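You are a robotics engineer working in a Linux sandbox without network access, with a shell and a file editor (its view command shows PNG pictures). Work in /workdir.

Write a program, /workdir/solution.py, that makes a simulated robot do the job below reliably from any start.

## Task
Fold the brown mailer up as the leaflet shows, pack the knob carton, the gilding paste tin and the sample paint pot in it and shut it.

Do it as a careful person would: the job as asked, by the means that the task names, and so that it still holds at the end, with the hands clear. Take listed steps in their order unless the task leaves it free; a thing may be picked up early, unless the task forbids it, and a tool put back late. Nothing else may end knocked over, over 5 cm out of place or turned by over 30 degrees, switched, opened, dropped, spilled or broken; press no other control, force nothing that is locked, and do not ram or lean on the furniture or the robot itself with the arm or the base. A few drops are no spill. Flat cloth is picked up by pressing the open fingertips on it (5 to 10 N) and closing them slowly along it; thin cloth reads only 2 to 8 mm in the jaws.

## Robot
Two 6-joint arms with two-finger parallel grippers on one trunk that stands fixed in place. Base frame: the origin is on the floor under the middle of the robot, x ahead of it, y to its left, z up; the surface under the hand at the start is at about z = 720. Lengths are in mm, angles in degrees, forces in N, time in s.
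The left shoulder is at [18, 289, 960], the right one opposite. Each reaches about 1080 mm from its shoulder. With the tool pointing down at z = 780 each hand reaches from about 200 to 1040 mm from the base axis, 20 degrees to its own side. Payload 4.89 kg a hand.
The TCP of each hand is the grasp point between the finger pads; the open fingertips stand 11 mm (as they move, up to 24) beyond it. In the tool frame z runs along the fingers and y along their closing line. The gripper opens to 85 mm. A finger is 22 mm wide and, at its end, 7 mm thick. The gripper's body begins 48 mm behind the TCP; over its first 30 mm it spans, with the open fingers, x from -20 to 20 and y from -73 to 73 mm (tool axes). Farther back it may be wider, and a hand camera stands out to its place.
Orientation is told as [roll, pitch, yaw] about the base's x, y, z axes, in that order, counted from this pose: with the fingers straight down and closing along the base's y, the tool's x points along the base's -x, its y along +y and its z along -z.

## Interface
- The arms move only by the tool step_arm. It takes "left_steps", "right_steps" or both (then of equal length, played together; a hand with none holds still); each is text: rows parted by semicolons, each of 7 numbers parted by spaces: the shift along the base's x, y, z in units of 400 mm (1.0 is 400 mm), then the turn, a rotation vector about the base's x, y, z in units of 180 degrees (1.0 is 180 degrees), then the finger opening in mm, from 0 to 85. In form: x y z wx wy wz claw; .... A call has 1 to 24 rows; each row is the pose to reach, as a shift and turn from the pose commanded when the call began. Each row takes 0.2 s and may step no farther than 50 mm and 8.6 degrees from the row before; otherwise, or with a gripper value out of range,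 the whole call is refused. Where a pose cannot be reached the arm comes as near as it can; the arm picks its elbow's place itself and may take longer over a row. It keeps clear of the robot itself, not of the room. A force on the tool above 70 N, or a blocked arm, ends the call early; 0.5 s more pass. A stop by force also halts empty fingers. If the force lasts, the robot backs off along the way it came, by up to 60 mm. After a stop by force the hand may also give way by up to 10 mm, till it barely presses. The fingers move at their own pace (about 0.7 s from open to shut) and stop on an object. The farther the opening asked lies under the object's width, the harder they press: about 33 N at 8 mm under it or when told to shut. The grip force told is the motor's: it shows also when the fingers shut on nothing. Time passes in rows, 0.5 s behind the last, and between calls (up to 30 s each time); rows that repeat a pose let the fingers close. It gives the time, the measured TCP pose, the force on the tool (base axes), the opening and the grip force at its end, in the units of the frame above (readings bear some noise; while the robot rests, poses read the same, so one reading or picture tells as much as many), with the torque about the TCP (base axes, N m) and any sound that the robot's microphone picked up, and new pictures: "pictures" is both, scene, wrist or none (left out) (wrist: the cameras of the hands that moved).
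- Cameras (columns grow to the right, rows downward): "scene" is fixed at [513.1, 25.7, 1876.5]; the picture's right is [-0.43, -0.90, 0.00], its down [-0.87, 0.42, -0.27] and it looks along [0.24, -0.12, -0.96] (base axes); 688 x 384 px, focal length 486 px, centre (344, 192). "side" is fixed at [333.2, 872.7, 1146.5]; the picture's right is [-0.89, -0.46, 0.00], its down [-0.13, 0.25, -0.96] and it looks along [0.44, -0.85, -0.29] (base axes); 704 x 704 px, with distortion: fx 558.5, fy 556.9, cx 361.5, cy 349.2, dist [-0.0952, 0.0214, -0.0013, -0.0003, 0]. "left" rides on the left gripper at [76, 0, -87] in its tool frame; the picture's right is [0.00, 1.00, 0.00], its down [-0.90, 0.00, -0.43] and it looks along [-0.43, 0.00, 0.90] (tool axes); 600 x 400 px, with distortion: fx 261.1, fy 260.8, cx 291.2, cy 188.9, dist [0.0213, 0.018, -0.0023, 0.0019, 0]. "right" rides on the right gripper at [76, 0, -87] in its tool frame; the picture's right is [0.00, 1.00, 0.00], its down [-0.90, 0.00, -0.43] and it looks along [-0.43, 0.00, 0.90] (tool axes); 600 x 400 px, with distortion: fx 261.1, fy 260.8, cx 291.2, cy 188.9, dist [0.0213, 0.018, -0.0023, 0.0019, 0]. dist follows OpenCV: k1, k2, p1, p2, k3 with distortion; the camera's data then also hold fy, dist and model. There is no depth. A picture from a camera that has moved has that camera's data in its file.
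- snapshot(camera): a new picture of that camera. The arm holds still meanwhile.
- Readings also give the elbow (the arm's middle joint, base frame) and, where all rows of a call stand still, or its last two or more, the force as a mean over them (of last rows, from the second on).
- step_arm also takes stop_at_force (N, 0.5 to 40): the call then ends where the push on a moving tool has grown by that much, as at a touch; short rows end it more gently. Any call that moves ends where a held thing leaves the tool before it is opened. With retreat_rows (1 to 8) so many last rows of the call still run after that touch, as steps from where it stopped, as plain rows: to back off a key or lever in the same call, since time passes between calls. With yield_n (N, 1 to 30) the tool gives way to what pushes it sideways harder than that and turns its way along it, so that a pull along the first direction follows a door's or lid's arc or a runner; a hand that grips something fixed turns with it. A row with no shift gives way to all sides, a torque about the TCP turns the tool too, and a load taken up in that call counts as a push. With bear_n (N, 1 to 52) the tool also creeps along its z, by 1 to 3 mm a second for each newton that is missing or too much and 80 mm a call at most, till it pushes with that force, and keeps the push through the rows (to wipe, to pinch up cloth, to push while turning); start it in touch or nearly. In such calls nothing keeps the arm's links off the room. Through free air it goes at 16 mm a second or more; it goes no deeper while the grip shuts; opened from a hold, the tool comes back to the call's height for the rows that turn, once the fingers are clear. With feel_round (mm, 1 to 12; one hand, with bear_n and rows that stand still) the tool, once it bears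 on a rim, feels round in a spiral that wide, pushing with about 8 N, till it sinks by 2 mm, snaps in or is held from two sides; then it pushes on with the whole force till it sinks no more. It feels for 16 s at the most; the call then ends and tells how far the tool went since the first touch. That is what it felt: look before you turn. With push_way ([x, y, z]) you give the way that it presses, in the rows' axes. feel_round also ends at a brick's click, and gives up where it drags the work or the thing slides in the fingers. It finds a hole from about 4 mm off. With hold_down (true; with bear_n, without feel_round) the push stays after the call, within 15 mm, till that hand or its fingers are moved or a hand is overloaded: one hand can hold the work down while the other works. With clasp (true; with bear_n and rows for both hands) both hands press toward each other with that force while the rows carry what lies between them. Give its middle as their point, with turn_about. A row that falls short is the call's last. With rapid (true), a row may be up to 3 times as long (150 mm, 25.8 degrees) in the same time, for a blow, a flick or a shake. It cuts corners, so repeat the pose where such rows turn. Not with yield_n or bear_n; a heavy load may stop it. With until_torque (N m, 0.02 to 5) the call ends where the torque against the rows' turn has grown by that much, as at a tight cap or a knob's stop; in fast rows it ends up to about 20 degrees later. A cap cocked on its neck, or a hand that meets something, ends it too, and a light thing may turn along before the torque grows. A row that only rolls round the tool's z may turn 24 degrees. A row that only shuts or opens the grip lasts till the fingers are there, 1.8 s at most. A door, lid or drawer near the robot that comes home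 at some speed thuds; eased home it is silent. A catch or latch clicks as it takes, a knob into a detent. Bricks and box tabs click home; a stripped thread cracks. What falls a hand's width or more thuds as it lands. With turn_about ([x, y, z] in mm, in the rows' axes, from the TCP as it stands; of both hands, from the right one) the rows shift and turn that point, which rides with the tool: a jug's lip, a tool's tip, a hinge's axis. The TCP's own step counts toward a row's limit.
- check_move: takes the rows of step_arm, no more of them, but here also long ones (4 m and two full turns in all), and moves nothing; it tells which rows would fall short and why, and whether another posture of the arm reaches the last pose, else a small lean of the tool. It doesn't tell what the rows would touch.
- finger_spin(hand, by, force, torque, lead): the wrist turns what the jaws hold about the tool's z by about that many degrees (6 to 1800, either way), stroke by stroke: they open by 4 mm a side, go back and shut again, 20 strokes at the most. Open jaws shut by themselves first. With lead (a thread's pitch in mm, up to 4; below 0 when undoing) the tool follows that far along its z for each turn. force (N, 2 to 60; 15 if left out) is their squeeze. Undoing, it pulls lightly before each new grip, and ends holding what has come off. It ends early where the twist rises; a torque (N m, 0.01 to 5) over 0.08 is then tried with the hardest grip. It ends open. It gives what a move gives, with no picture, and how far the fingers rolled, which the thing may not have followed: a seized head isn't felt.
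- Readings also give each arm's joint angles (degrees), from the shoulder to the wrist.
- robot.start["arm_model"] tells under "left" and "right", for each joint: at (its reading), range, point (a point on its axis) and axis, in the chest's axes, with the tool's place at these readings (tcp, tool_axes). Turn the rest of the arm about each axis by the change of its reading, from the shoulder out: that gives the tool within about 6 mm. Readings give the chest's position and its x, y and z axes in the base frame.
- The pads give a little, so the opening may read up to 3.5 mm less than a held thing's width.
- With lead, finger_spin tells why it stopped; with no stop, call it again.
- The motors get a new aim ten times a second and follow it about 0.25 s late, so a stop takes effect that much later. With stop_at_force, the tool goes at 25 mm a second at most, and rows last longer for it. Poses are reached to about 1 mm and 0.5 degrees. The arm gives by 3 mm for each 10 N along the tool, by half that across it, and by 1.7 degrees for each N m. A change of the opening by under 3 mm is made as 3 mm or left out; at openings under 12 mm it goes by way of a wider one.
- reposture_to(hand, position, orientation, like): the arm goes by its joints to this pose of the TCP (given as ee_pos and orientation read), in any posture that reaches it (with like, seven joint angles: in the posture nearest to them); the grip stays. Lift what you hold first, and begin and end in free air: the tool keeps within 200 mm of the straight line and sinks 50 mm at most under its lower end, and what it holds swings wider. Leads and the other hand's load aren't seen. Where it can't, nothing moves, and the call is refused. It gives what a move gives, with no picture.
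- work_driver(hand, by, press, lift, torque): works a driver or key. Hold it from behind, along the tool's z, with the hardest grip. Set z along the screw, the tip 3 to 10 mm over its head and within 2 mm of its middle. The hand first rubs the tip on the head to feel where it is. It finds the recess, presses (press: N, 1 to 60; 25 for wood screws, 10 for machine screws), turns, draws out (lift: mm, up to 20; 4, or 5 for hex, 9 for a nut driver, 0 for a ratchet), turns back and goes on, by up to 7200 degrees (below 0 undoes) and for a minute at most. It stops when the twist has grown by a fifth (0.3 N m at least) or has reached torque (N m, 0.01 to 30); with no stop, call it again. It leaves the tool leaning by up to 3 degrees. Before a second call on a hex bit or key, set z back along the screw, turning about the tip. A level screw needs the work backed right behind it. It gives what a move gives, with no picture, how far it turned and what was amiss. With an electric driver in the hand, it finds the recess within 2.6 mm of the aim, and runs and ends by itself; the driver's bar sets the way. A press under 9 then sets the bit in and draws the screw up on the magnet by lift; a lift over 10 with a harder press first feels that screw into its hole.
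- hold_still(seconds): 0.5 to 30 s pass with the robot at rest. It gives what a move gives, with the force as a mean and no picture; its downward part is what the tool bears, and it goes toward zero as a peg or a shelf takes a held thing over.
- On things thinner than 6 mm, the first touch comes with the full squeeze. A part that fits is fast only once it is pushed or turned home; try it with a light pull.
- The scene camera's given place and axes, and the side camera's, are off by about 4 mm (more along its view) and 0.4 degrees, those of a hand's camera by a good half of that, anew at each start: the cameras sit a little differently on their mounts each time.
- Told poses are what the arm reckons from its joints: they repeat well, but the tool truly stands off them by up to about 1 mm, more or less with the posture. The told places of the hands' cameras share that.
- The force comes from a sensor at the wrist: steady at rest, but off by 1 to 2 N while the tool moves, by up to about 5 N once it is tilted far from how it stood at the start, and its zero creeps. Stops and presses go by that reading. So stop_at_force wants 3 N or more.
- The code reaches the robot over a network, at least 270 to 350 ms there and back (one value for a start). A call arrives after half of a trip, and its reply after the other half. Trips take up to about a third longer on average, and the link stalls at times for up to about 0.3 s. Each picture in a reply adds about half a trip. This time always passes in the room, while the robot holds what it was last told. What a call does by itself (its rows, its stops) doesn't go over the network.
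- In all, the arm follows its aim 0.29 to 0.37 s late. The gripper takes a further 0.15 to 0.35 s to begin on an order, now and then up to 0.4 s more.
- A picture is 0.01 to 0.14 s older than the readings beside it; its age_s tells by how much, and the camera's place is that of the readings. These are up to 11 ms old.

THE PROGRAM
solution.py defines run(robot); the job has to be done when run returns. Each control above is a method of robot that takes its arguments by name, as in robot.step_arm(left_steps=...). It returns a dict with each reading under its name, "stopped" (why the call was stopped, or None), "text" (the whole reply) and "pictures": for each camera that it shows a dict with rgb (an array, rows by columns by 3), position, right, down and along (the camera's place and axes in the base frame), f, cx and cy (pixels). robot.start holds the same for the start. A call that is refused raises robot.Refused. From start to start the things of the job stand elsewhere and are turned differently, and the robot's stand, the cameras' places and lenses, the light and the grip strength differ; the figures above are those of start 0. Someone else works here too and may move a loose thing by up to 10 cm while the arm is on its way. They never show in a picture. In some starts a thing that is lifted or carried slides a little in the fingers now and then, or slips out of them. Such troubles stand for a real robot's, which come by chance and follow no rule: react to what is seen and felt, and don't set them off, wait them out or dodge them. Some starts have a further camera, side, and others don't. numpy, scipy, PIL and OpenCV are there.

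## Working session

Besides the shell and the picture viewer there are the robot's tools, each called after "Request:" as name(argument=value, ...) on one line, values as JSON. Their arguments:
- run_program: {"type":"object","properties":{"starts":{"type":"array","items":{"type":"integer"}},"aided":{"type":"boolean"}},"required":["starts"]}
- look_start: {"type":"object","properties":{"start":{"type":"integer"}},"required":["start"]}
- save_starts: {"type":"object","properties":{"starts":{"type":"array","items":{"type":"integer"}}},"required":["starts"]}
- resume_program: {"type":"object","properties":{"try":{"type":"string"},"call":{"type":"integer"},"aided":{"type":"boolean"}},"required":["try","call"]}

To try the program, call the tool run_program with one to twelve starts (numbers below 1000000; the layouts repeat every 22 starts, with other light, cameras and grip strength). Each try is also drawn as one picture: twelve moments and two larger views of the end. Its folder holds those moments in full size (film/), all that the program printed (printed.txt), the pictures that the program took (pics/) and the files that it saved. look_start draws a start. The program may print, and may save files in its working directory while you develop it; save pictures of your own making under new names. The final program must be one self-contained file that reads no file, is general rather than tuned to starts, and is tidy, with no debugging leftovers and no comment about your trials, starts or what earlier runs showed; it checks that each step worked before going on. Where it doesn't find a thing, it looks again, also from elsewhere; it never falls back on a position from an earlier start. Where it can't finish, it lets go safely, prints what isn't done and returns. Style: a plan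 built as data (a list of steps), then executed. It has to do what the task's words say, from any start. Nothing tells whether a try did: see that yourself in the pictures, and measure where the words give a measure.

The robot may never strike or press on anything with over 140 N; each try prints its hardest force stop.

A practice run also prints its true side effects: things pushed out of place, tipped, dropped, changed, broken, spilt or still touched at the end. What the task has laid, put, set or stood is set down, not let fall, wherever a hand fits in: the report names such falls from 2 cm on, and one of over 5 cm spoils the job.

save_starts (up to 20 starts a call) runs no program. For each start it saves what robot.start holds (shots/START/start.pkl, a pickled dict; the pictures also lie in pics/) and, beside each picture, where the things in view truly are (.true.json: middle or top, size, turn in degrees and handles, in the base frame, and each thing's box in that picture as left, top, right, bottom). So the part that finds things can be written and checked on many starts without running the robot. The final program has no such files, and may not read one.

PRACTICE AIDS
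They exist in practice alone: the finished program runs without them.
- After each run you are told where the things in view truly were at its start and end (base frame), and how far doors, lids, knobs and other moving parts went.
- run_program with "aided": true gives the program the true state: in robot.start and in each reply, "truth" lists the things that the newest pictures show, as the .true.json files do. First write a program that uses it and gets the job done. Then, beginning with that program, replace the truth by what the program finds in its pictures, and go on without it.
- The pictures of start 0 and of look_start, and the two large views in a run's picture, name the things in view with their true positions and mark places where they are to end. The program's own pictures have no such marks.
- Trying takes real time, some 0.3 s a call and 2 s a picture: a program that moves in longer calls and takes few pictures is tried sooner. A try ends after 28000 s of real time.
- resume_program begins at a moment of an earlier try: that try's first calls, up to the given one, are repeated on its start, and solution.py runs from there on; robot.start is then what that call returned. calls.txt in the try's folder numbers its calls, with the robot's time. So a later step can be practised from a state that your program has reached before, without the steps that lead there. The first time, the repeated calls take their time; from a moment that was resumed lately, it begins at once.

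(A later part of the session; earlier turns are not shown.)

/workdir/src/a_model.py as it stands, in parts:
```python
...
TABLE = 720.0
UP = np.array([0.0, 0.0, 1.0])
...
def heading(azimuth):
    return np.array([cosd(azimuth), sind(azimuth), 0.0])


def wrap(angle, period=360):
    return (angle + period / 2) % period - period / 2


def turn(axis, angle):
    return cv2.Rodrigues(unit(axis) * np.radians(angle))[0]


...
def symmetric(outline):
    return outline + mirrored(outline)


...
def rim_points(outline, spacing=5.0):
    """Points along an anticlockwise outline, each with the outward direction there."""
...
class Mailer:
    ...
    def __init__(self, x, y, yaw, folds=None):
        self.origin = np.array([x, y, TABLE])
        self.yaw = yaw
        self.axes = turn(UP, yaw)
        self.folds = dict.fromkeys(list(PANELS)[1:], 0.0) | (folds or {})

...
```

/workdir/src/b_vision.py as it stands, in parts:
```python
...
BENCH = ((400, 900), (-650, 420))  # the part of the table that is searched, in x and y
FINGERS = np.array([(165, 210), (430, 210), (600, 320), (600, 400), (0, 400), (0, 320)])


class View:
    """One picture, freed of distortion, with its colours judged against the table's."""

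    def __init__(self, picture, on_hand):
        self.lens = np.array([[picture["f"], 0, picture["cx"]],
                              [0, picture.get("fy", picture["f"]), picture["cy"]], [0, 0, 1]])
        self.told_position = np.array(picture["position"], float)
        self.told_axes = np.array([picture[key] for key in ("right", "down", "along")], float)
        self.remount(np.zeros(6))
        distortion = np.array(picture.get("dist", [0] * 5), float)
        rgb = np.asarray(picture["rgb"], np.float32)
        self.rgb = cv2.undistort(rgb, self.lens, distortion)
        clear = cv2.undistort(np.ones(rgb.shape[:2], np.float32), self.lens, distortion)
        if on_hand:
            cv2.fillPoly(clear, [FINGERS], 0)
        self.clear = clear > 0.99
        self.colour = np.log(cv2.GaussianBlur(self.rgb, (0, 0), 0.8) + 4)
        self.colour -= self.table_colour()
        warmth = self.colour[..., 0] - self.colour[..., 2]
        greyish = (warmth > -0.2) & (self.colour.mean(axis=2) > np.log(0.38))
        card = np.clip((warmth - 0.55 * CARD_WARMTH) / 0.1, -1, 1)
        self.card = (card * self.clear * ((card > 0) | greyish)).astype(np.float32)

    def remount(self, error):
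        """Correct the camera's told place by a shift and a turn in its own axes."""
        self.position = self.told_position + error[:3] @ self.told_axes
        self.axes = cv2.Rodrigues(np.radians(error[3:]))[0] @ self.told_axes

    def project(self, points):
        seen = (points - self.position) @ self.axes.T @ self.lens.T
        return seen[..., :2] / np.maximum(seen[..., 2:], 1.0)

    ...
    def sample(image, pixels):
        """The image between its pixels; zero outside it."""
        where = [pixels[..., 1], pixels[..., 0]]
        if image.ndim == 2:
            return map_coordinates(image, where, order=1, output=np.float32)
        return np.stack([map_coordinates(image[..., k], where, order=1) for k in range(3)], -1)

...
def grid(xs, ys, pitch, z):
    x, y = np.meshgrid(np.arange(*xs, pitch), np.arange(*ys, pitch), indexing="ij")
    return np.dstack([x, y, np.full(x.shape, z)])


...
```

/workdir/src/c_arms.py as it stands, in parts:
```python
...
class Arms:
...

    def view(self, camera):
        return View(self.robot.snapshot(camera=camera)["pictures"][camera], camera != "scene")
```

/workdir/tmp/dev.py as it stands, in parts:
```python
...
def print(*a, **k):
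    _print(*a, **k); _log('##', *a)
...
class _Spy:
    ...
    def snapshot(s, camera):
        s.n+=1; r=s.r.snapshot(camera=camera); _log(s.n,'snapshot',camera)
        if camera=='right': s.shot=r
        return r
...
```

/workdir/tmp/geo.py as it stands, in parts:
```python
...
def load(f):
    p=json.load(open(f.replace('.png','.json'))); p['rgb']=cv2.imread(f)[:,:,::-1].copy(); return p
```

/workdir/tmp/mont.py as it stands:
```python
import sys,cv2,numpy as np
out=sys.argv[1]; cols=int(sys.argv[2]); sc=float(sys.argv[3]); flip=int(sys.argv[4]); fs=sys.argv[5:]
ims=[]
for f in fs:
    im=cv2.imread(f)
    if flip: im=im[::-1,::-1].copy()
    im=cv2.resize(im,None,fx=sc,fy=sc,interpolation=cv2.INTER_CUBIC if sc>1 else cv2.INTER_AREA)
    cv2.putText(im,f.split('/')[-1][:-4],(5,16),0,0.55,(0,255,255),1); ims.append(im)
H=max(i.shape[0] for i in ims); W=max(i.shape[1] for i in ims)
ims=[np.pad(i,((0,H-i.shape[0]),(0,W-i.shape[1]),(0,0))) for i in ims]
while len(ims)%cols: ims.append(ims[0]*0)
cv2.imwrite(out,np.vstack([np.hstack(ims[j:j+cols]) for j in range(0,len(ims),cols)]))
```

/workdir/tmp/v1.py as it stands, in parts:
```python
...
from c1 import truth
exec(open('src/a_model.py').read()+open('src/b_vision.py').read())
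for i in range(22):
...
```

Request:
run_program(starts=[1,11,17,20], aided=true)

```text
start 1: the program ran to its end; ended at 102 s after 50 calls; force stops 0; side effects: none; picture: runs/051_start1/film.png
truly, at the start (base frame, mm): brown mailer middle [780.0, -71.0, 722.0], turned -138.0 degrees; knob carton middle [723.0, -374.0, 743.0], turned -173.0 degrees; brown mailer inside top [783.0, -74.0, 723.0], turned -138.0 degrees; gilding paste tin middle [732.0, -458.0, 739.0], turned -173.0 degrees; sample paint pot middle [742.0, -543.0, 745.0], turned -173.0 degrees; brown mailer front wall middle [723.0, -8.0, 722.0], turned to 0.1 degrees (shut 90.0, open 0.0); brown mailer right front ear middle [639.0, -85.0, 722.0], turned to -0.0 degrees (shut 90.0, open 0.0); brown mailer left front ear middle [809.0, 69.0, 722.0], turned to 0.0 degrees (shut 90.0, open 0.0); brown mailer right outer wall middle [690.0, -153.0, 722.0], turned to 0.0 degrees (shut 90.0, open 0.0); brown mailer right wall top middle [666.0, -175.0, 722.0], turned to 0.0 degrees (shut 90.0, open 0.0); order board middle [732.0, -458.0, 724.0], turned -173.0 degrees; brown mailer left outer wall middle [871.0, 11.0, 721.0], turned to -0.0 degrees (shut 90.0, open 0.0); brown mailer right inner wall middle [642.0, -196.0, 722.0], turned to -0.0 degrees (shut 90.0, open 0.0); brown mailer left wall top middle [895.0, 33.0, 721.0], turned to 0.0 degrees (shut 90.0, open 0.0); brown mailer back wall middle [838.0, -134.0, 722.0], turned to 0.3 degrees (shut 90.0, open 0.0); brown mailer right back ear middle [752.0, -210.0, 722.0], turned to -0.0 degrees (shut 90.0, open 0.0)
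truly, at the end (base frame, mm): brown mailer middle [560.0, 3.0, 722.0], turned -90.0 degrees; knob carton middle [723.0, -374.0, 743.0], turned -173.0 degrees; brown mailer inside top [564.0, 3.0, 723.0], turned -90.0 degrees; gilding paste tin middle [732.0, -458.0, 739.0], turned -173.0 degrees; sample paint pot middle [742.0, -543.0, 745.0], turned -173.0 degrees; order board middle [732.0, -458.0, 724.0], turned -173.0 degrees; brown mailer left inner wall middle [561.0, 190.0, 722.0], turned to 0.2 degrees (shut 90.0, open 0.0); brown mailer left wall top middle [561.0, 158.0, 722.0], turned to 0.2 degrees (shut 90.0, open 0.0); brown mailer left outer wall middle [561.0, 126.0, 722.0], turned to -0.1 degrees (shut 90.0, open 0.0); brown mailer left front ear middle [476.0, 119.0, 722.0], turned to 0.8 degrees (shut 90.0, open 0.0); brown mailer left back ear middle [645.0, 118.0, 722.0], turned to -0.1 degrees (shut 90.0, open 0.0); brown mailer left lid wing middle [731.0, 106.0, 722.0], turned to -0.1 degrees (shut 90.0, open 0.0); brown mailer front wall middle [475.0, 4.0, 722.0], turned to 0.1 degrees (shut 90.0, open 0.0); brown mailer back wall middle [645.0, 3.0, 722.0], turned to -0.3 degrees (shut 90.0, open 0.0); teal t-shirt middle [1060.0, -329.0, 751.0], its own corners (two of the hem, then the upper outer ends) [[984.0, -336.0, 721.0], [1056.0, -327.0, 721.0], [1113.0, -429.0, 721.0], [989.0, -237.0, 721.0]], the middle of its top edge [1148.0, -351.0, 725.0], 22% lying open; brown mailer lid middle [729.0, 2.0, 722.0], turned to 0.3 degrees (shut 90.0, open 0.0)
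truly, parts that move: brown mailer front wall turns from 90 (shut) to 0 (open) degrees: 0.1 at the start, -0 to 0.1 on the way, 0.1 at the end; brown mailer right front ear turns from 90 (shut) to 0 (open) degrees: -0 at the start, -0 to 1.4 on the way, 1.4 at the end; brown mailer left front ear turns from 90 (shut) to 0 (open) degrees: 0 at the start, 0 to 0.8 on the way, 0.8 at the end; brown mailer right outer wall turns from 90 (shut) to 0 (open) degrees: 0 at the start, 0 to 0.2 on the way, 0 at the end; brown mailer right wall top turns from 90 (shut) to 0 (open) degrees: 0 at the start, 0 to 0.4 on the way, 0.4 at the end; brown mailer left outer wall turns from 90 (shut) to 0 (open) degrees: -0 at the start, -0.1 to -0 on the way, -0.1 at the end; brown mailer right inner wall turns from 90 (shut) to 0 (open) degrees: -0 at the start, -0 to 0.4 on the way, 0.4 at the end; brown mailer left wall top turns from 90 (shut) to 0 (open) degrees: 0 at the start, 0 to 0.2 on the way, 0.2 at the end
lay the blank square
measure the blank
The mailer is folded, packed and shut.
sim 101 real 238 calls 50

start 11: the program ran to its end; ended at 154 s after 72 calls; force stops 1, the hardest at 70 N; side effects: none; picture: runs/051_start11/film.png
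truly, at the start (base frame, mm): brown mailer middle [791.0, -100.0, 721.0], turned 37.0 degrees; knob carton middle [647.0, -441.0, 743.0], turned -100.0 degrees; brown mailer inside top [788.0, -97.0, 723.0], turned 37.0 degrees; gilding paste tin middle [731.0, -455.0, 739.0], turned -100.0 degrees; sample paint pot middle [815.0, -469.0, 745.0], turned -100.0 degrees; brown mailer tuck flap middle [642.0, 101.0, 721.0], turned to -0.0 degrees (shut 90.0, open 0.0); brown mailer lid middle [690.0, 36.0, 721.0], turned to -0.0 degrees (shut 90.0, open 0.0); brown mailer left lid wing middle [606.0, -24.0, 721.0], turned to 0.0 degrees (shut 90.0, open 0.0); brown mailer right lid wing middle [772.0, 99.0, 721.0], turned to 0.0 degrees (shut 90.0, open 0.0); brown mailer back wall middle [740.0, -31.0, 721.0], turned to -0.0 degrees (shut 90.0, open 0.0); brown mailer left back ear middle [648.0, -101.0, 721.0], turned to 0.0 degrees (shut 90.0, open 0.0); brown mailer right back ear middle [833.0, 36.0, 721.0], turned to 0.0 degrees (shut 90.0, open 0.0); order board middle [731.0, -455.0, 724.0], turned -100.0 degrees; brown mailer left outer wall middle [692.0, -173.0, 721.0], turned to -0.0 degrees (shut 90.0, open 0.0); brown mailer left wall top middle [666.0, -192.0, 721.0], turned to 0.0 degrees (shut 90.0, open 0.0); brown mailer right outer wall middle [889.0, -27.0, 721.0], turned to -0.0 degrees (shut 90.0, open 0.0)
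truly, at the end (base frame, mm): brown mailer middle [544.0, 0.0, 722.0], turned -90.0 degrees; knob carton middle [647.0, -441.0, 743.0], turned -100.0 degrees; brown mailer inside top [548.0, 0.0, 723.0], turned -90.0 degrees; gilding paste tin middle [731.0, -455.0, 739.0], turned -100.0 degrees; sample paint pot middle [815.0, -469.0, 745.0], turned -100.0 degrees; brown mailer left inner wall middle [544.0, 187.0, 722.0], turned to 0.0 degrees (shut 90.0, open 0.0); brown mailer left wall top middle [544.0, 155.0, 722.0], turned to -0.0 degrees (shut 90.0, open 0.0); order board middle [731.0, -455.0, 724.0], turned -100.0 degrees; brown mailer left outer wall middle [544.0, 123.0, 722.0], turned to 0.0 degrees (shut 90.0, open 0.0); brown mailer left front ear middle [460.0, 115.0, 722.0], turned to 0.0 degrees (shut 90.0, open 0.0); teal t-shirt middle [1063.0, -331.0, 752.0], its own corners (two of the hem, then the upper outer ends) [[984.0, -335.0, 721.0], [1056.0, -327.0, 721.0], [1112.0, -429.0, 721.0], [1008.0, -254.0, 721.0]], the middle of its top edge [1147.0, -353.0, 725.0], 20% lying open; brown mailer left back ear middle [628.0, 115.0, 722.0], turned to 0.1 degrees (shut 90.0, open 0.0); brown mailer left lid wing middle [714.0, 104.0, 722.0], turned to 0.1 degrees (shut 90.0, open 0.0); brown mailer front wall middle [459.0, 0.0, 722.0], turned to 0.1 degrees (shut 90.0, open 0.0); brown mailer back wall middle [630.0, 1.0, 722.0], turned to 0.0 degrees (shut 90.0, open 0.0); brown mailer lid middle [713.0, 1.0, 722.0], turned to -0.0 degrees (shut 90.0, open 0.0)
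truly, parts that move: brown mailer tuck flap turns from 90 (shut) to 0 (open) degrees: -0 at the start, -0 to -0 on the way, 0 at the end; brown mailer lid turns from 90 (shut) to 0 (open) degrees: -0 at the start, -0 to -0 on the way, -0 at the end; brown mailer left lid wing turns from 90 (shut) to 0 (open) degrees: 0 at the start, 0 to 0.1 on the way, 0.1 at the end; brown mailer right lid wing turns from 90 (shut) to 0 (open) degrees: 0 at the start, 0 to 0.1 on the way, 0 at the end; brown mailer back wall turns from 90 (shut) to 0 (open) degrees: -0 at the start, -0 to -0 on the way, 0 at the end; brown mailer left back ear turns from 90 (shut) to 0 (open) degrees: 0 at the start, 0 to 0.1 on the way, 0.1 at the end; brown mailer right back ear turns from 90 (shut) to 0 (open) degrees: 0 at the start, 0 to 0.2 on the way, 0.2 at the end; brown mailer left outer wall turns from 90 (shut) to 0 (open) degrees: -0 at the start, -0 to -0 on the way, 0 at the end
lay the blank square
  setback: a hand was stopped: stopped in row 4 (left hand): the force on the tool passed its limit at 70 N (the readings are from after the stop); the commanded pose is now the measured one
lay the blank square
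measure the blank
The mailer is folded, packed and shut.
sim 153 real 306 calls 72

start 17: the program ran to its end; ended at 101 s after 49 calls; force stops 0; side effects: none; picture: runs/051_start17/film.png
truly, at the start (base frame, mm): brown mailer middle [704.0, -192.0, 721.0], turned -4.0 degrees; knob carton middle [735.0, -437.0, 743.0], turned -180.0 degrees; brown mailer inside top [705.0, -188.0, 723.0], turned -4.0 degrees; gilding paste tin middle [736.0, -522.0, 739.0], turned -180.0 degrees; sample paint pot middle [736.0, -607.0, 745.0], turned -180.0 degrees; brown mailer left lid wing middle [612.0, -15.0, 721.0], turned to 0.0 degrees (shut 90.0, open 0.0); brown mailer left back ear middle [595.0, -100.0, 721.0], turned to 0.0 degrees (shut 90.0, open 0.0); brown mailer lid middle [715.0, -22.0, 721.0], turned to -0.0 degrees (shut 90.0, open 0.0); brown mailer tuck flap middle [720.0, 58.0, 721.0], turned to -0.0 degrees (shut 90.0, open 0.0); brown mailer back wall middle [710.0, -106.0, 721.0], turned to -0.0 degrees (shut 90.0, open 0.0); brown mailer left wall top middle [550.0, -182.0, 721.0], turned to 0.0 degrees (shut 90.0, open 0.0); brown mailer left inner wall middle [518.0, -180.0, 721.0], turned to 0.0 degrees (shut 90.0, open 0.0); brown mailer left outer wall middle [582.0, -184.0, 721.0], turned to -0.0 degrees (shut 90.0, open 0.0); brown mailer right lid wing middle [818.0, -28.0, 721.0], turned to 0.0 degrees (shut 90.0, open 0.0); brown mailer left front ear middle [585.0, -269.0, 721.0], turned to -0.0 degrees (shut 90.0, open 0.0); brown mailer right back ear middle [824.0, -115.0, 721.0], turned to 0.0 degrees (shut 90.0, open 0.0)
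truly, at the end (base frame, mm): brown mailer middle [544.0, -1.0, 721.0], turned -90.0 degrees; knob carton middle [735.0, -437.0, 743.0], turned -180.0 degrees; brown mailer inside top [548.0, -1.0, 723.0], turned -90.0 degrees; gilding paste tin middle [736.0, -522.0, 739.0], turned -180.0 degrees; sample paint pot middle [736.0, -607.0, 745.0], turned -180.0 degrees; order board middle [736.0, -522.0, 724.0], turned -180.0 degrees; brown mailer left inner wall middle [544.0, 186.0, 722.0], turned to 0.0 degrees (shut 90.0, open 0.0); brown mailer left wall top middle [544.0, 154.0, 722.0], turned to -0.0 degrees (shut 90.0, open 0.0); brown mailer left outer wall middle [544.0, 122.0, 722.0], turned to 0.1 degrees (shut 90.0, open 0.0); brown mailer left front ear middle [460.0, 114.0, 722.0], turned to 0.1 degrees (shut 90.0, open 0.0); brown mailer left back ear middle [628.0, 114.0, 722.0], turned to 0.1 degrees (shut 90.0, open 0.0); brown mailer left lid wing middle [714.0, 103.0, 722.0], turned to 0.1 degrees (shut 90.0, open 0.0); brown mailer front wall middle [459.0, -1.0, 722.0], turned to 0.1 degrees (shut 90.0, open 0.0); teal t-shirt middle [1013.0, -381.0, 752.0], its own corners (two of the hem, then the upper outer ends) [[934.0, -385.0, 721.0], [1006.0, -377.0, 721.0], [1062.0, -479.0, 721.0], [958.0, -304.0, 721.0]], the middle of its top edge [1097.0, -403.0, 725.0], 20% lying open; brown mailer back wall middle [630.0, -1.0, 722.0], turned to 0.0 degrees (shut 90.0, open 0.0); brown mailer lid middle [713.0, -1.0, 722.0], turned to -0.0 degrees (shut 90.0, open 0.0)
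truly, parts that move: brown mailer left lid wing turns from 90 (shut) to 0 (open) degrees: 0 at the start, 0 to 0.1 on the way, 0.1 at the end; brown mailer left back ear turns from 90 (shut) to 0 (open) degrees: 0 at the start, 0 to 0.1 on the way, 0.1 at the end; brown mailer lid turns from 90 (shut) to 0 (open) degrees: -0 at the start, -0 to -0 on the way, -0 at the end; brown mailer tuck flap turns from 90 (shut) to 0 (open) degrees: -0 at the start, -0 to -0 on the way, 0 at the end; brown mailer back wall turns from 90 (shut) to 0 (open) degrees: -0 at the start, -0 to -0 on the way, 0 at the end; brown mailer left wall top turns from 90 (shut) to 0 (open) degrees: 0 at the start, 0 to 0 on the way, -0 at the end; brown mailer left inner wall turns from 90 (shut) to 0 (open) degrees: 0 at the start, 0 to 0 on the way, 0 at the end; brown mailer left outer wall turns from 90 (shut) to 0 (open) degrees: -0 at the start, -0 to 0.1 on the way, 0.1 at the end
lay the blank square
measure the blank
The mailer is folded, packed and shut.
sim 100 real 195 calls 49

start 20: the program ran to its end; ended at 87 s after 43 calls; force stops 0; side effects: none; picture: runs/051_start20/film.png
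truly, at the start (base frame, mm): brown mailer middle [760.0, -118.0, 721.0], turned -158.0 degrees; knob carton middle [660.0, -438.0, 743.0], turned -113.0 degrees; brown mailer inside top [762.0, -122.0, 723.0], turned -158.0 degrees; gilding paste tin middle [738.0, -471.0, 739.0], turned -113.0 degrees; sample paint pot middle [816.0, -504.0, 745.0], turned -113.0 degrees; order board middle [738.0, -471.0, 724.0], turned -113.0 degrees; brown mailer right front ear middle [622.0, -83.0, 721.0], turned to -0.0 degrees (shut 90.0, open 0.0); brown mailer front wall middle [729.0, -39.0, 721.0], turned to 0.0 degrees (shut 90.0, open 0.0); brown mailer right outer wall middle [646.0, -164.0, 721.0], turned to -0.0 degrees (shut 90.0, open 0.0); brown mailer right wall top middle [616.0, -176.0, 721.0], turned to 0.0 degrees (shut 90.0, open 0.0); brown mailer right inner wall middle [587.0, -187.0, 721.0], turned to 0.0 degrees (shut 90.0, open 0.0); brown mailer right lid wing middle [727.0, -315.0, 721.0], turned to 0.0 degrees (shut 90.0, open 0.0); brown mailer left front ear middle [836.0, 2.0, 721.0], turned to -0.0 degrees (shut 90.0, open 0.0); brown mailer right back ear middle [684.0, -239.0, 721.0], turned to 0.0 degrees (shut 90.0, open 0.0); brown mailer tuck flap middle [852.0, -351.0, 721.0], turned to -0.0 degrees (shut 90.0, open 0.0); brown mailer back wall middle [792.0, -198.0, 721.0], turned to -0.0 degrees (shut 90.0, open 0.0)
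truly, at the end (base frame, mm): brown mailer middle [540.0, -2.0, 722.0], turned -89.0 degrees; knob carton middle [660.0, -438.0, 743.0], turned -113.0 degrees; brown mailer inside top [544.0, -2.0, 723.0], turned -89.0 degrees; gilding paste tin middle [738.0, -471.0, 739.0], turned -113.0 degrees; sample paint pot middle [816.0, -504.0, 745.0], turned -113.0 degrees; brown mailer left inner wall middle [537.0, 185.0, 722.0], turned to -0.0 degrees (shut 90.0, open 0.0); order board middle [738.0, -471.0, 724.0], turned -113.0 degrees; brown mailer left wall top middle [537.0, 153.0, 722.0], turned to 0.0 degrees (shut 90.0, open 0.0); brown mailer left outer wall middle [538.0, 121.0, 722.0], turned to 0.0 degrees (shut 90.0, open 0.0); brown mailer left front ear middle [454.0, 112.0, 722.0], turned to 0.0 degrees (shut 90.0, open 0.0); brown mailer left back ear middle [622.0, 114.0, 722.0], turned to 0.1 degrees (shut 90.0, open 0.0); teal t-shirt middle [1063.0, -331.0, 752.0], its own corners (two of the hem, then the upper outer ends) [[984.0, -335.0, 721.0], [1056.0, -327.0, 721.0], [1112.0, -429.0, 721.0], [1008.0, -254.0, 721.0]], the middle of its top edge [1147.0, -353.0, 725.0], 20% lying open; brown mailer left lid wing middle [709.0, 104.0, 722.0], turned to 0.0 degrees (shut 90.0, open 0.0); brown mailer front wall middle [455.0, -3.0, 722.0], turned to 0.0 degrees (shut 90.0, open 0.0); brown mailer back wall middle [626.0, 0.0, 721.0], turned to 0.0 degrees (shut 90.0, open 0.0); brown mailer lid middle [709.0, 1.0, 722.0], turned to 0.0 degrees (shut 90.0, open 0.0)
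truly, parts that move: brown mailer right front ear turns from 90 (shut) to 0 (open) degrees: -0 at the start, -0 to 0.1 on the way, 0.1 at the end; brown mailer front wall turns from 90 (shut) to 0 (open) degrees: 0 at the start, 0 to 0 on the way, 0 at the end; brown mailer right outer wall turns from 90 (shut) to 0 (open) degrees: -0 at the start, -0 to -0 on the way, 0 at the end; brown mailer right wall top turns from 90 (shut) to 0 (open) degrees: 0 at the start, 0 to 0 on the way, 0 at the end; brown mailer right inner wall turns from 90 (shut) to 0 (open) degrees: 0 at the start, 0 to 0 on the way, 0 at the end; brown mailer right lid wing turns from 90 (shut) to 0 (open) degrees: 0 at the start, 0 to 0 on the way, 0 at the end; brown mailer left front ear turns from 90 (shut) to 0 (open) degrees: -0 at the start, -0 to 0.1 on the way, 0 at the end; brown mailer right back ear turns from 90 (shut) to 0 (open) degrees: 0 at the start, 0 to 0.1 on the way, 0.1 at the end
lay the blank square
measure the blank
The mailer is folded, packed and shut.
sim 86 real 172 calls 43
```

```bash
cd /workdir; for d in $(ls -d runs/051*); do echo "== $d"; grep "LOOK\|TRUE\|mount\|^##" $d/log.txt | cut -c1-150 | head -24; done
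```

```text
== runs/051_start1
## lay the blank square
   LOOK find c3 [773.  -71.6] 222.5 share 0.78 
   TRUE err [ 5.9 -4.3] 0.5 
   LOOK find c11 [609.   14.7] 578.6 share 0.89 
   TRUE err [ 3.9 -2.1] 0.72 
   LOOK find c19 [562.7  35.3] 578.2 share 0.89 
   TRUE err [ 4.2 -3.2] 0.22 
   LOOK find c28 [559.4   8.4] 625.8 share 0.81 
   TRUE err [ 1.9 -5.9] 0.35 
   LOOK find c35 [553.8   2.4] 630.0 share 0.86 
   TRUE err [ 1.1 -5.8] 0.36 
## measure the blank
   LOOK calib c41 [559.5   2.7] 629.9 share 0.92 
   TRUE err [ 0.7 -0.1] 0.21 
   mount [-0.13  2.29  5.03  0.23  0.    0.  ]
## The mailer is folded, packed and shut.
== runs/051_start11
## lay the blank square
   LOOK find c3 [ 787.9 -102.6] 36.5 share 0.95 
   TRUE err [-4.1 -0.7] 0.0 
   LOOK find c11 [651.1 -52.1] 392.3 share 0.97 
   TRUE err [-2.9 -1. ] 0.04 
   LOOK find c18 [614.4 -39.7] 391.0 share 0.97 
   TRUE err [-3.6 -1. ] 0.04 
   LOOK find c26 [555.4 -34.2] 697.7 share 0.97 
   TRUE err [-1.3 -3.1] 0.13 
   LOOK find c35 [548.5 -30.7] 1000.1 share 0.94 
   TRUE err [ 2.  -2.9] 0.29 
##   setback: a hand was stopped: stopped in row 4 (left hand): the force on the tool passed its limit at 70 N (the readings are from after the stop);
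## lay the blank square
   LOOK find c43 [542.6 -29.2] 997.5 share 0.94 
   TRUE err [ 2.3 -2.8] -0.0 
   LOOK find c50 [540.1 -23.9] 990.2 share 0.94 
   TRUE err [ 2.5 -2.3] -0.11 
   LOOK find c57 [541.6  -2.4] 990.1 share 0.94 
   TRUE err [ 2.6 -2.2] 0.11 
## measure the blank
   LOOK calib c63 [544.9  -0. ] 990.1 share 0.93 
   TRUE err [0.2 1.1] 0.1 
   mount [ 1.57  2.26 -0.06  0.17 -0.06  0.  ]
## The mailer is folded, packed and shut.
== runs/051_start17
## lay the blank square
   LOOK find c3 [ 702.5 -191.1] -3.5 share 0.97 
   TRUE err [-1.7  0.4] -0.1 
   LOOK find c11 [594.  -62.1] 350.4 share 0.97 
   TRUE err [-0.1 -1. ] 0.19 
   LOOK find c20 [561.9 -10.2] 637.8 share 0.95 
   TRUE err [-0.6 -1.1] -0.07 
   LOOK find c27 [559.7  -4.4] 630.2 share 0.96 
   TRUE err [-0.4 -1.1] 0.18 
   LOOK find c34 [543.   -0.6] 630.1 share 0.97 
   TRUE err [-0.2 -0.8] 0.12 
## measure the blank
   LOOK calib c40 [544.3  -1.1] 630.1 share 0.93 
   TRUE err [0.3 0.5] 0.1 
   mount [-0.08  1.33 -1.13  0.11  0.06  0.03]
## The mailer is folded, packed and shut.
== runs/051_start20
## lay the blank square
   LOOK find c3 [ 762.2 -119.6] 201.1 share 0.81 
   TRUE err [-1.7  1.9] -0.54 
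   LOOK find c11 [599.1  28.2] 555.8 share 0.85 
   TRUE err [-4.2  1.7] -0.75 
   LOOK find c21 [553.8 -24.1] 631.0 share 0.92 
   TRUE err [0.2 2.6] -0.17 
   LOOK find c28 [542.7  -2.2] 630.7 share 0.90 
   TRUE err [0.2 2.7] -0.45 
## measure the blank
   LOOK calib c34 [539.4  -1.5] 630.7 share 0.93 
   TRUE err [-0.5 -0.6] -0.51 
   mount [ 0.41 -0.23 -4.72 -0.05  0.04  0.03]
## The mailer is folded, packed and shut.
```

```bash
cd /workdir && sed -n '/^19 /,/^50 /p' runs/051_start11/log.txt | cut -c1-190; grep -h "^[4-8] t" runs/051_start{1,17}/log.txt | cut -c1-150
```

```text
19 t40/84 l [117.1 230.   34.8] F[-0. -0.  0.] w0.0/31 r [ -70.5 -139.4   35. ] F[ 0.  0. -1.] w0.0/33  | [3.6 1. ] 0.0 
20 t42/87 l [117.5 230.   25.5] F[-0. -0.  0.] w0.0/31 r [ -70.5 -139.3   25.6] F[-0.  1.  0.] w0.0/32  | [3.6 1. ] 0.0 
21 t47/103 l [206.3  44.7  24.1] F[0. 3. 4.] w0.0/31 r [-181.5    9.9   24.1] F[ 0. -1. -0.] w0.0/33  | [-44.5  35.8] -53.7 
22 t49/107 l [215.   46.8 153. ] F[-0.  0. -1.] w0.0/31 r [-189.1    5.   153.1] F[-0.  1. -0.] w0.0/33  | [-44.5  35.8] -53.7 
23 t52/112 l [-299.5  -40.1  229.4] F[ 0. -0.  0.] w0.0/31  | [31.8 17.8] 67.6 
24 t56/119 r [  1.3  20.9 329.3] F[-1.  0. -1.] w0.0/34  | [31.8 17.8] 67.6 
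25 snapshot right
26 snapshot scene
   LOOK find c26 [555.4 -34.2] 697.7 share 0.97 
   TRUE err [-1.3 -3.1] 0.13 
27 t60/128 l [-101.9  243.    35.2] F[-0. -0. -0.] w0.0/31 r [166.2 -80.   34.8] F[ 0. -0. -1.] w0.0/33  | [1.2 2.9] 0.0 
28 t62/130 l [-101.5  243.    25.2] F[-0. -0.  0.] w0.0/32 r [165.8 -80.   25.6] F[-0.  1. -0.] w0.0/32  | [1.2 2.9] 0.0 
29 t68/151 l [ 70.  250.1  24.2] F[-2.  0.  3.] w0.0/31 r [ -53.9 -145.4   24. ] F[1. 1. 2.] w0.0/33  | [-38.5  12.9] -44.1 
30 t72/165 l [146.3 205.   24.2] F[-2.  2.  3.] w0.0/31 r [ -54.1 -145.3   24. ] F[1. 1. 2.] w0.0/33  | [-6.3  3.8] -57.9 
31 t74/169 l [143.1 212.9 153. ] F[-0.  0. -1.] w0.0/31 r [ -50.6 -153.1  153. ] F[-0.  0. -1.] w0.0/33  | [-6.3  3.8] -57.9 
32 t77/175 l [-300.   -40.2  229.3] F[ 0. -0.  0.] w0.0/31  | [28.2 11. ] 9.8 
33 t80/181 r [ -7.5   1.8 329.2] F[-0. -0.  0.] w0.0/33  | [28.2 11. ] 9.8 
34 snapshot right
35 snapshot scene
   LOOK find c35 [548.5 -30.7] 1000.1 share 0.94 
   TRUE err [ 2.  -2.9] 0.29 
36 t85/189 l [-184.8  -78.2   35.5] F[ 0.  0. -0.] w0.0/31 r [185.5  78.2  36.4] F[-0.  0. -0.] w0.0/33  | [-2.2  2.9] -0.2 
37 t87/192 l [-184.7  -77.7   25.3] F[-0. -0.  0.] w0.0/31 r [185.3  77.5  24.7] F[-0.  1.  0.] w0.0/33  | [-2.2  2.9] -0.2 
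38 t89/196 l [-186.9  -64.    24.2] F[ 0. -0.  0.] w0.0/31 r [185.1  62.   24.3] F[-0.  0.  0.] w0.0/33  4 (left hand): the force on the tool passed its limit at 70 N (the readings | [-4.6 -
##   setback: a hand was stopped: stopped in row 4 (left hand): the force on the tool passed its limit at 70 N (the readings are from after the stop); the commanded pose is now the measured 
39 t91/200 l [-186.8  -63.2   94.3] F[-0.  0. -0.] w0.0/32  | [-4.7 -2.8] -2.7 
40 t93/203 r [184.8  62.5  94.1] F[-1.  0. -1.] w0.0/33  | [-4.6 -2.8] -2.7 
## lay the blank square
41 t95/206 l [-300.3  -40.   230. ] F[-0. -0. -0.] w0.0/31  | [26.6  4.9] 7.5 
42 t98/210 r [ 23.1  22.4 329.8] F[ 0. -0.  0.] w0.0/33  | [26.6  5. ] 7.5 
43 snapshot right
   LOOK find c43 [542.6 -29.2] 997.5 share 0.94 
   TRUE err [ 2.3 -2.8] -0.0 
44 t102/217 l [-184.9  -77.6   35.2] F[-0. -0.  0.] w0.0/31 r [185.3  77.   35.7] F[-1.  0. -1.] w0.0/34  | [-2.2  2.7] -0.1 
45 t103/219 l [-184.9  -77.4   25.5] F[ 0. -1.  0.] w0.0/31 r [185.7  76.6  25.3] F[-1.  1.  0.] w0.0/33  | [-2.2  2.7] -0.1 
46 t105/225 l [-196.9  -39.6   24. ] F[-0. -2.  4.] w0.0/31 r [186.   40.4  23.9] F[-0.  1.  2.] w0.0/33  | [-7.9  0.8] -7.1 
47 t108/229 l [-198.6  -48.6  153.1] F[-0. -0. -1.] w0.0/31 r [187.2  48.6 153.6] F[-0. -1. -1.] w0.0/33  | [-7.9  0.8] -7.1 
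48 t110/232 l [-299.9  -40.4  229.9] F[ 0. -0.  0.] w0.0/31  | [21.4  2.3] 0.5 
49 t112/236 r [ 23.6  16.4 329.8] F[-0.  0. -1.] w0.0/33  | [21.4  2.4] 0.4 
50 snapshot right
4 t10/13 r [ 87.8 242.4  34.5] F[-0. -0.  0.] w0.0/22  | [ 70.8 240.2] -48.0 
5 t12/16 r [ 87.9 242.1  27.5] F[-0.  0.  1.] w0.0/17  5 (right hand): the force on the tool changed by as much as was asked; the  | [ 70.8 240.2] -48
6 t16/82 r [-42.1 -27.5  26.9] F[ 3.  4. 11.] w0.0/18  | [-15.4  74.2] -51.9 
7 t19/86 r [-42.4 -31.   90.8] F[ 0.  0. -0.] w0.0/21  | [-15.4  73.4] -52.0 
8 t20/88 l [-299.9  -40.2  229.6] F[ 0. -0.  0.] w0.0/22  | [-15.4  73.4] -52.0 
4 t9/12 r [152.  156.5  34.6] F[0. 0. 1.] w0.0/26  | [191.6 164.2] 86.6 
5 t11/15 r [152.  156.8  26.9] F[-0. -1.  1.] w0.0/22  5 (right hand): the force on the tool changed by as much as was asked; the  | [191.6 164.2] 86.
6 t15/30 r [-29.7   8.9  26.5] F[ 5.  3. 12.] w0.0/22  | [61.7 55.2] 80.3 
7 t17/34 r [-31.1   6.3  90.6] F[ 0.  0. -0.] w0.0/26  | [60.9 54.2] 80.3 
8 t18/36 l [-299.7  -40.6  230. ] F[-0. -0.  0.] w0.0/25  | [60.9 54.2] 80.3 
```

```bash
cd /workdir && python3 tmp/mont.py tmp/m.png 4 0.62 0 $(for s in 1 11 17 20; do ls runs/051_start$s/pics/*right.png | tail -4; done)
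```

```text
(no output)
```

View /workdir/tmp/m.png

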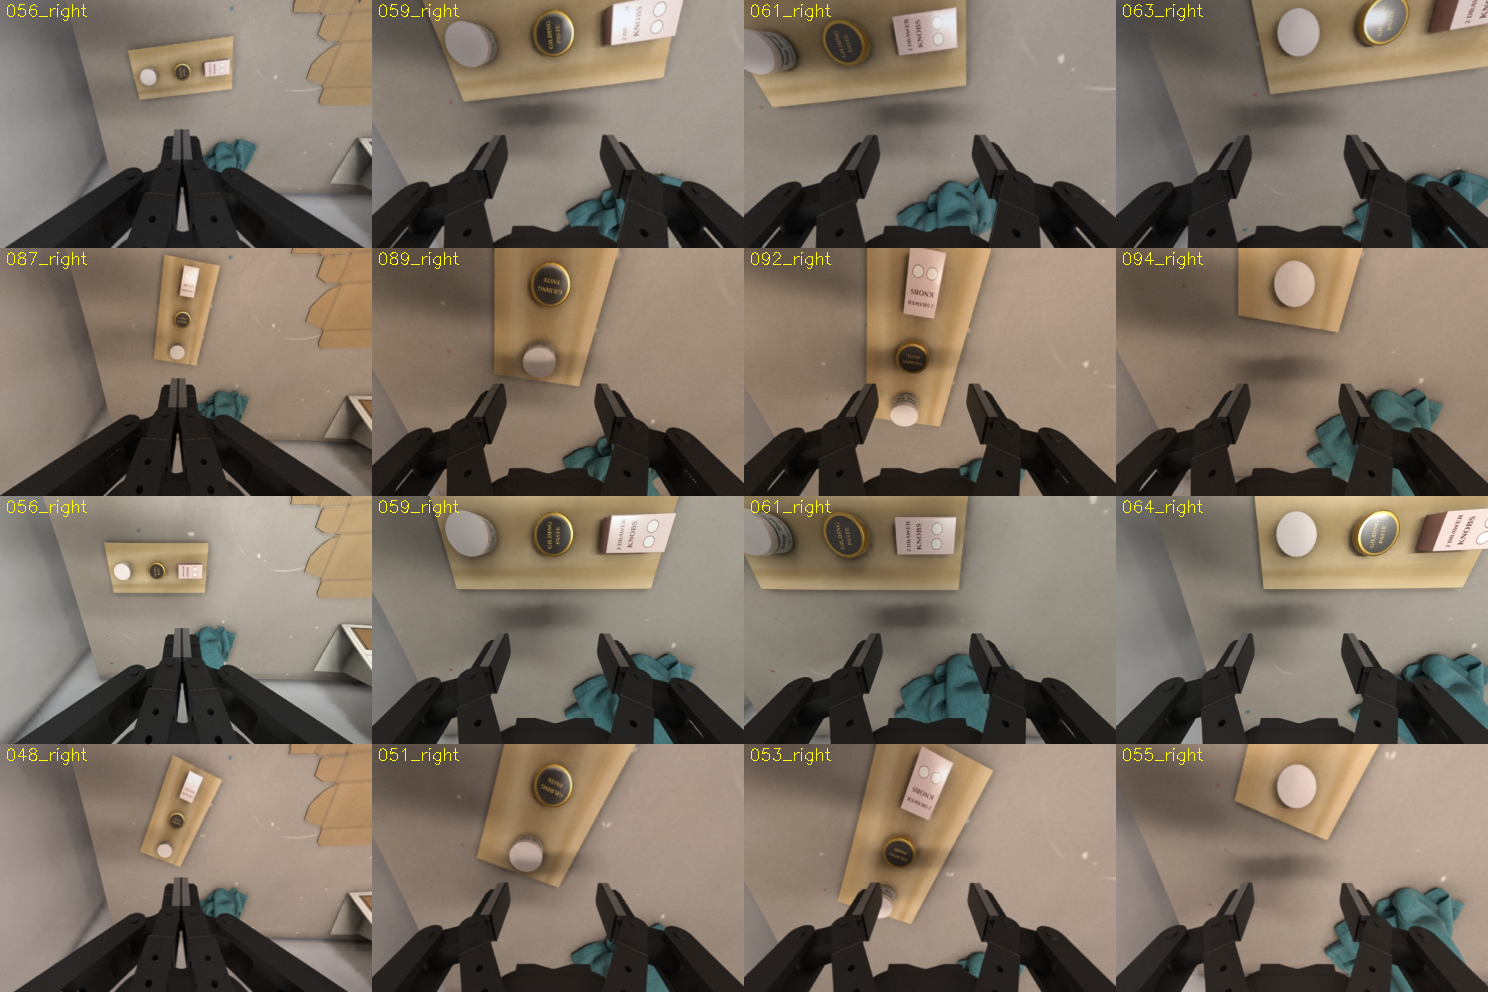

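```bash
cd /workdir && python3 - <<'E'
s=open('src/a_model.py').read()
s=s.replace("        self.yaw = yaw\n","        self.yaw = wrap(yaw)\n")
open('src/a_model.py','w').write(s)
s=open('src/b_vision.py').read()
s=s.replace('''FINGERS = np.array([(165, 210), (430, 210), (600, 320), (600, 400), (0, 400), (0, 320)])
''','''

def finger_mask(opening):
    """The part of a hand camera's picture that the fingers take up."""
    right = [(36 + 1.25 * opening, 198), (58 + 1.6 * opening, 248), (320, 362 - 0.5 * opening),
             (320, 420)]
    return np.int32(symmetric(right)) + (292, 0)
''')
s=s.replace("def __init__(self, picture, on_hand):","def __init__(self, picture, opening=None):")
s=s.replace('''        if on_hand:
            cv2.fillPoly(clear, [FINGERS], 0)''','''        if opening is not None:
            cv2.fillPoly(clear, [finger_mask(opening)], 0)''')
s+='''

# ---------------------------------------------------------------- seeing the goods

Shape = namedtuple("Shape", "width length height")  # as it lies; a round top has no length
Sighting = namedtuple("Sighting", "score shape place azimuth")


def top_outline(shape):
    if shape.length is None:
        return [shape.width / 2 * heading(azimuth)[:2] for azimuth in range(0, 360, 6)]
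    return symmetric([(shape.length / 2, -shape.width / 2), (shape.length / 2, shape.width / 2)])


def find_top(view, shape, dark, floor, middle, radius, pitch):
    """The best match near middle for a good's top: by its outline, and a little by its tone."""
    half = int(40 / pitch)
    places = grid(*[(c - radius - 40, c + radius + 40) for c in middle[:2]], pitch,
                  TABLE + floor + shape.height)
    pixels = view.project(places)
    colour = view.sample(view.colour, pixels)
    dx, dy = np.gradient(cv2.GaussianBlur(colour, (0, 0), 0.8), axis=(0, 1))
    strength = (dx * dx + dy * dy).sum(2) + 0.05 ** 2
    clear = cv2.erode(view.sample(view.clear, pixels), np.ones((5, 5))) > 0.99
    tone = np.clip((colour[..., 2] - np.log(0.55)) / 0.2, -1, 1) * (-1 if dark else 1)
    features = np.dstack([(dx * dx - dy * dy).sum(2) / strength, 2 * (dx * dy).sum(2) / strength,
                          tone, np.sqrt(strength)]) * clear[..., None]
    points, normals = rim_points(top_outline(shape), pitch)
    best = None
    for azimuth in np.arange(0, 180, 2 * pitch) if shape.length else [0]:
        axes = turn(UP, azimuth)[:2, :2]
        nx, ny = (normals @ axes.T).T
        template = np.zeros((2 * half + 1, 2 * half + 1, 4), np.float32)
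        for channel, scale, weight in ((0, 1, nx * nx - ny * ny), (1, 1, 2 * nx * ny),
                                       (2, 0.8, 0.15), (3, 1, 0.3)):
            cells = np.rint(scale * points @ axes.T / pitch + half).astype(int)
            np.add.at(template, (*cells.T, channel), weight / len(points))
        scores = cv2.matchTemplate(features.astype(np.float32), template, cv2.TM_CCORR)
        row, column = np.unravel_index(scores.argmax(), scores.shape)
        if best is None or scores.max() > best.score:
            place = places[row + half, column + half] - shape.height * UP
            best = Sighting(scores.max(), shape, place, azimuth)
    return best
'''
open('src/b_vision.py','w').write(s)
s=open('src/c_arms.py').read()
s=s.replace('''    def view(self, camera):
        return View(self.robot.snapshot(camera=camera)["pictures"][camera], camera != "scene")
''','''    def view(self, camera, reply=None):
        """What a camera shows now, or showed in an earlier reply."""
        reply = reply or self.robot.snapshot(camera=camera)
        return View(reply["pictures"][camera], self.reply.get(f"{camera}_gripper_width"))
''')
open('src/c_arms.py','w').write(s)
E
cat > tmp/v2.py <<'E'
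import sys,pickle,time,glob; sys.path.insert(0,'tmp')
from geo import load
from c1 import truth
exec(open('src/a_model.py').read()+open('src/b_vision.py').read())
S={'gilding paste tin':(Shape(43,None,21),True),'knob carton':(Shape(34,60,28),False),'sample paint pot':(Shape(40,None,33),False)}
def rep(v,n,t,mid,r,p,floor=9):
    t0=time.time(); s=find_top(v,*S[n],floor,mid,r,p)
    return '%s %.2f %s%s'%(n.split()[-1],s.score,np.round(s.place[:2]-t['centre'][:2],1),' %.0f'%wrap(s.azimuth-t['yaw']-90,180) if s.shape.length else '')
for d in sorted(glob.glob('runs/051_*')):
    g=pickle.load(open(d+'/goods.pkl','rb')); F=sorted(glob.glob(d+'/pics/*right.png'))[-4:]; T=g['vantage'][1]
    v=View(load(F[0]),0); v.remount(g['mount']); print(d[-7:],[rep(v,n,T[n],(740,-470),260,2) for n in S])
    o=[]
    for n,f in zip(S,F[1:]):
        v=View(load(f),70); v.remount(g['mount']); o.append(rep(v,n,T[n],T[n]['centre'],50,1))
    print('   close',o)
    v=View(load(sorted(glob.glob(d+'/pics/*right.png'))[-5]),0); print('   absent',['%.2f'%find_top(v,*S[n],9,(600,0),260,2).score for n in S])
    v=View(load(F[0]),0); print('   other shapes',['%.2f'%find_top(v,s,False,0,(740,-470),260,2).score for s in(Shape(33,40,25),Shape(28,60,34))])
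v=View(load('runs/045_start0/pics/247_right.png'),40); print([(n,'%.2f'%s.score,s.place.round()) for n in S for s in[find_top(v,*S[n],3,(541,3),70,1)]])
im=v.rgb.astype(np.uint8)[:,:,::-1].copy(); cv2.polylines(im,[finger_mask(40)],True,(0,255,0)); ims=[im]
for f,o in((F[0],0),(F[1],70),('shots/3/pics/'+[x for x in sorted(__import__('os').listdir('shots/3/pics')) if x.endswith('right.png')][0],85)):
    im=View(load(f),o).rgb.astype(np.uint8)[:,:,::-1].copy(); cv2.polylines(im,[finger_mask(o)],True,(0,255,0)); ims.append(im)
cv2.imwrite('tmp/m.png',cv2.resize(np.hstack(ims),None,fx=.6,fy=.6,interpolation=cv2.INTER_AREA))
E
time python3 tmp/v2.py 2>&1 | cut -c1-220
```

```text
_start1 ['tin 0.97 [ 0. -4.]', 'carton 1.10 [-1.  0.] -1', 'pot 1.19 [0. 1.]']
   close ['tin 0.98 [ 2. -1.]', 'carton 1.17 [0. 1.] -1', 'pot 1.21 [1. 1.]']
   absent ['0.53', '0.63', '0.54']
   other shapes ['0.97', '0.89']
start11 ['tin 1.01 [ 1. -5.]', 'carton 1.13 [ 3. -1.] 2', 'pot 1.18 [ 1. -1.]']
   close ['tin 0.99 [ 3. -5.]', 'carton 1.01 [ 2. -1.] 0', 'pot 1.21 [ 1. -1.]']
   absent ['0.66', '0.63', '0.55']
   other shapes ['0.95', '1.04']
start17 ['tin 1.04 [0. 0.]', 'carton 1.10 [1. 1.] 2', 'pot 1.18 [0. 1.]']
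   close ['tin 1.03 [ 2. -1.]', 'carton 1.18 [2. 0.] 0', 'pot 1.19 [2. 0.]']
   absent ['0.41', '0.54', '0.54']
   other shapes ['1.02', '0.90']
start20 ['tin 1.02 [ 0. -3.]', 'carton 1.14 [0. 0.] -1', 'pot 1.16 [0. 0.]']
   close ['tin 0.97 [ 1. -1.]', 'carton 1.16 [1. 1.] -1', 'pot 1.20 [1. 1.]']
   absent ['0.59', '0.62', '0.55']
   other shapes ['0.99', '0.98']
[('gilding paste tin', '1.05', array([564.,  -9., 723.])), ('knob carton', '1.25', array([536.,  36., 723.])), ('sample paint pot', '1.28', array([524., -38., 723.]))]
real	0m30.401s
user	0m22.531s
sys	0m0.445s
```

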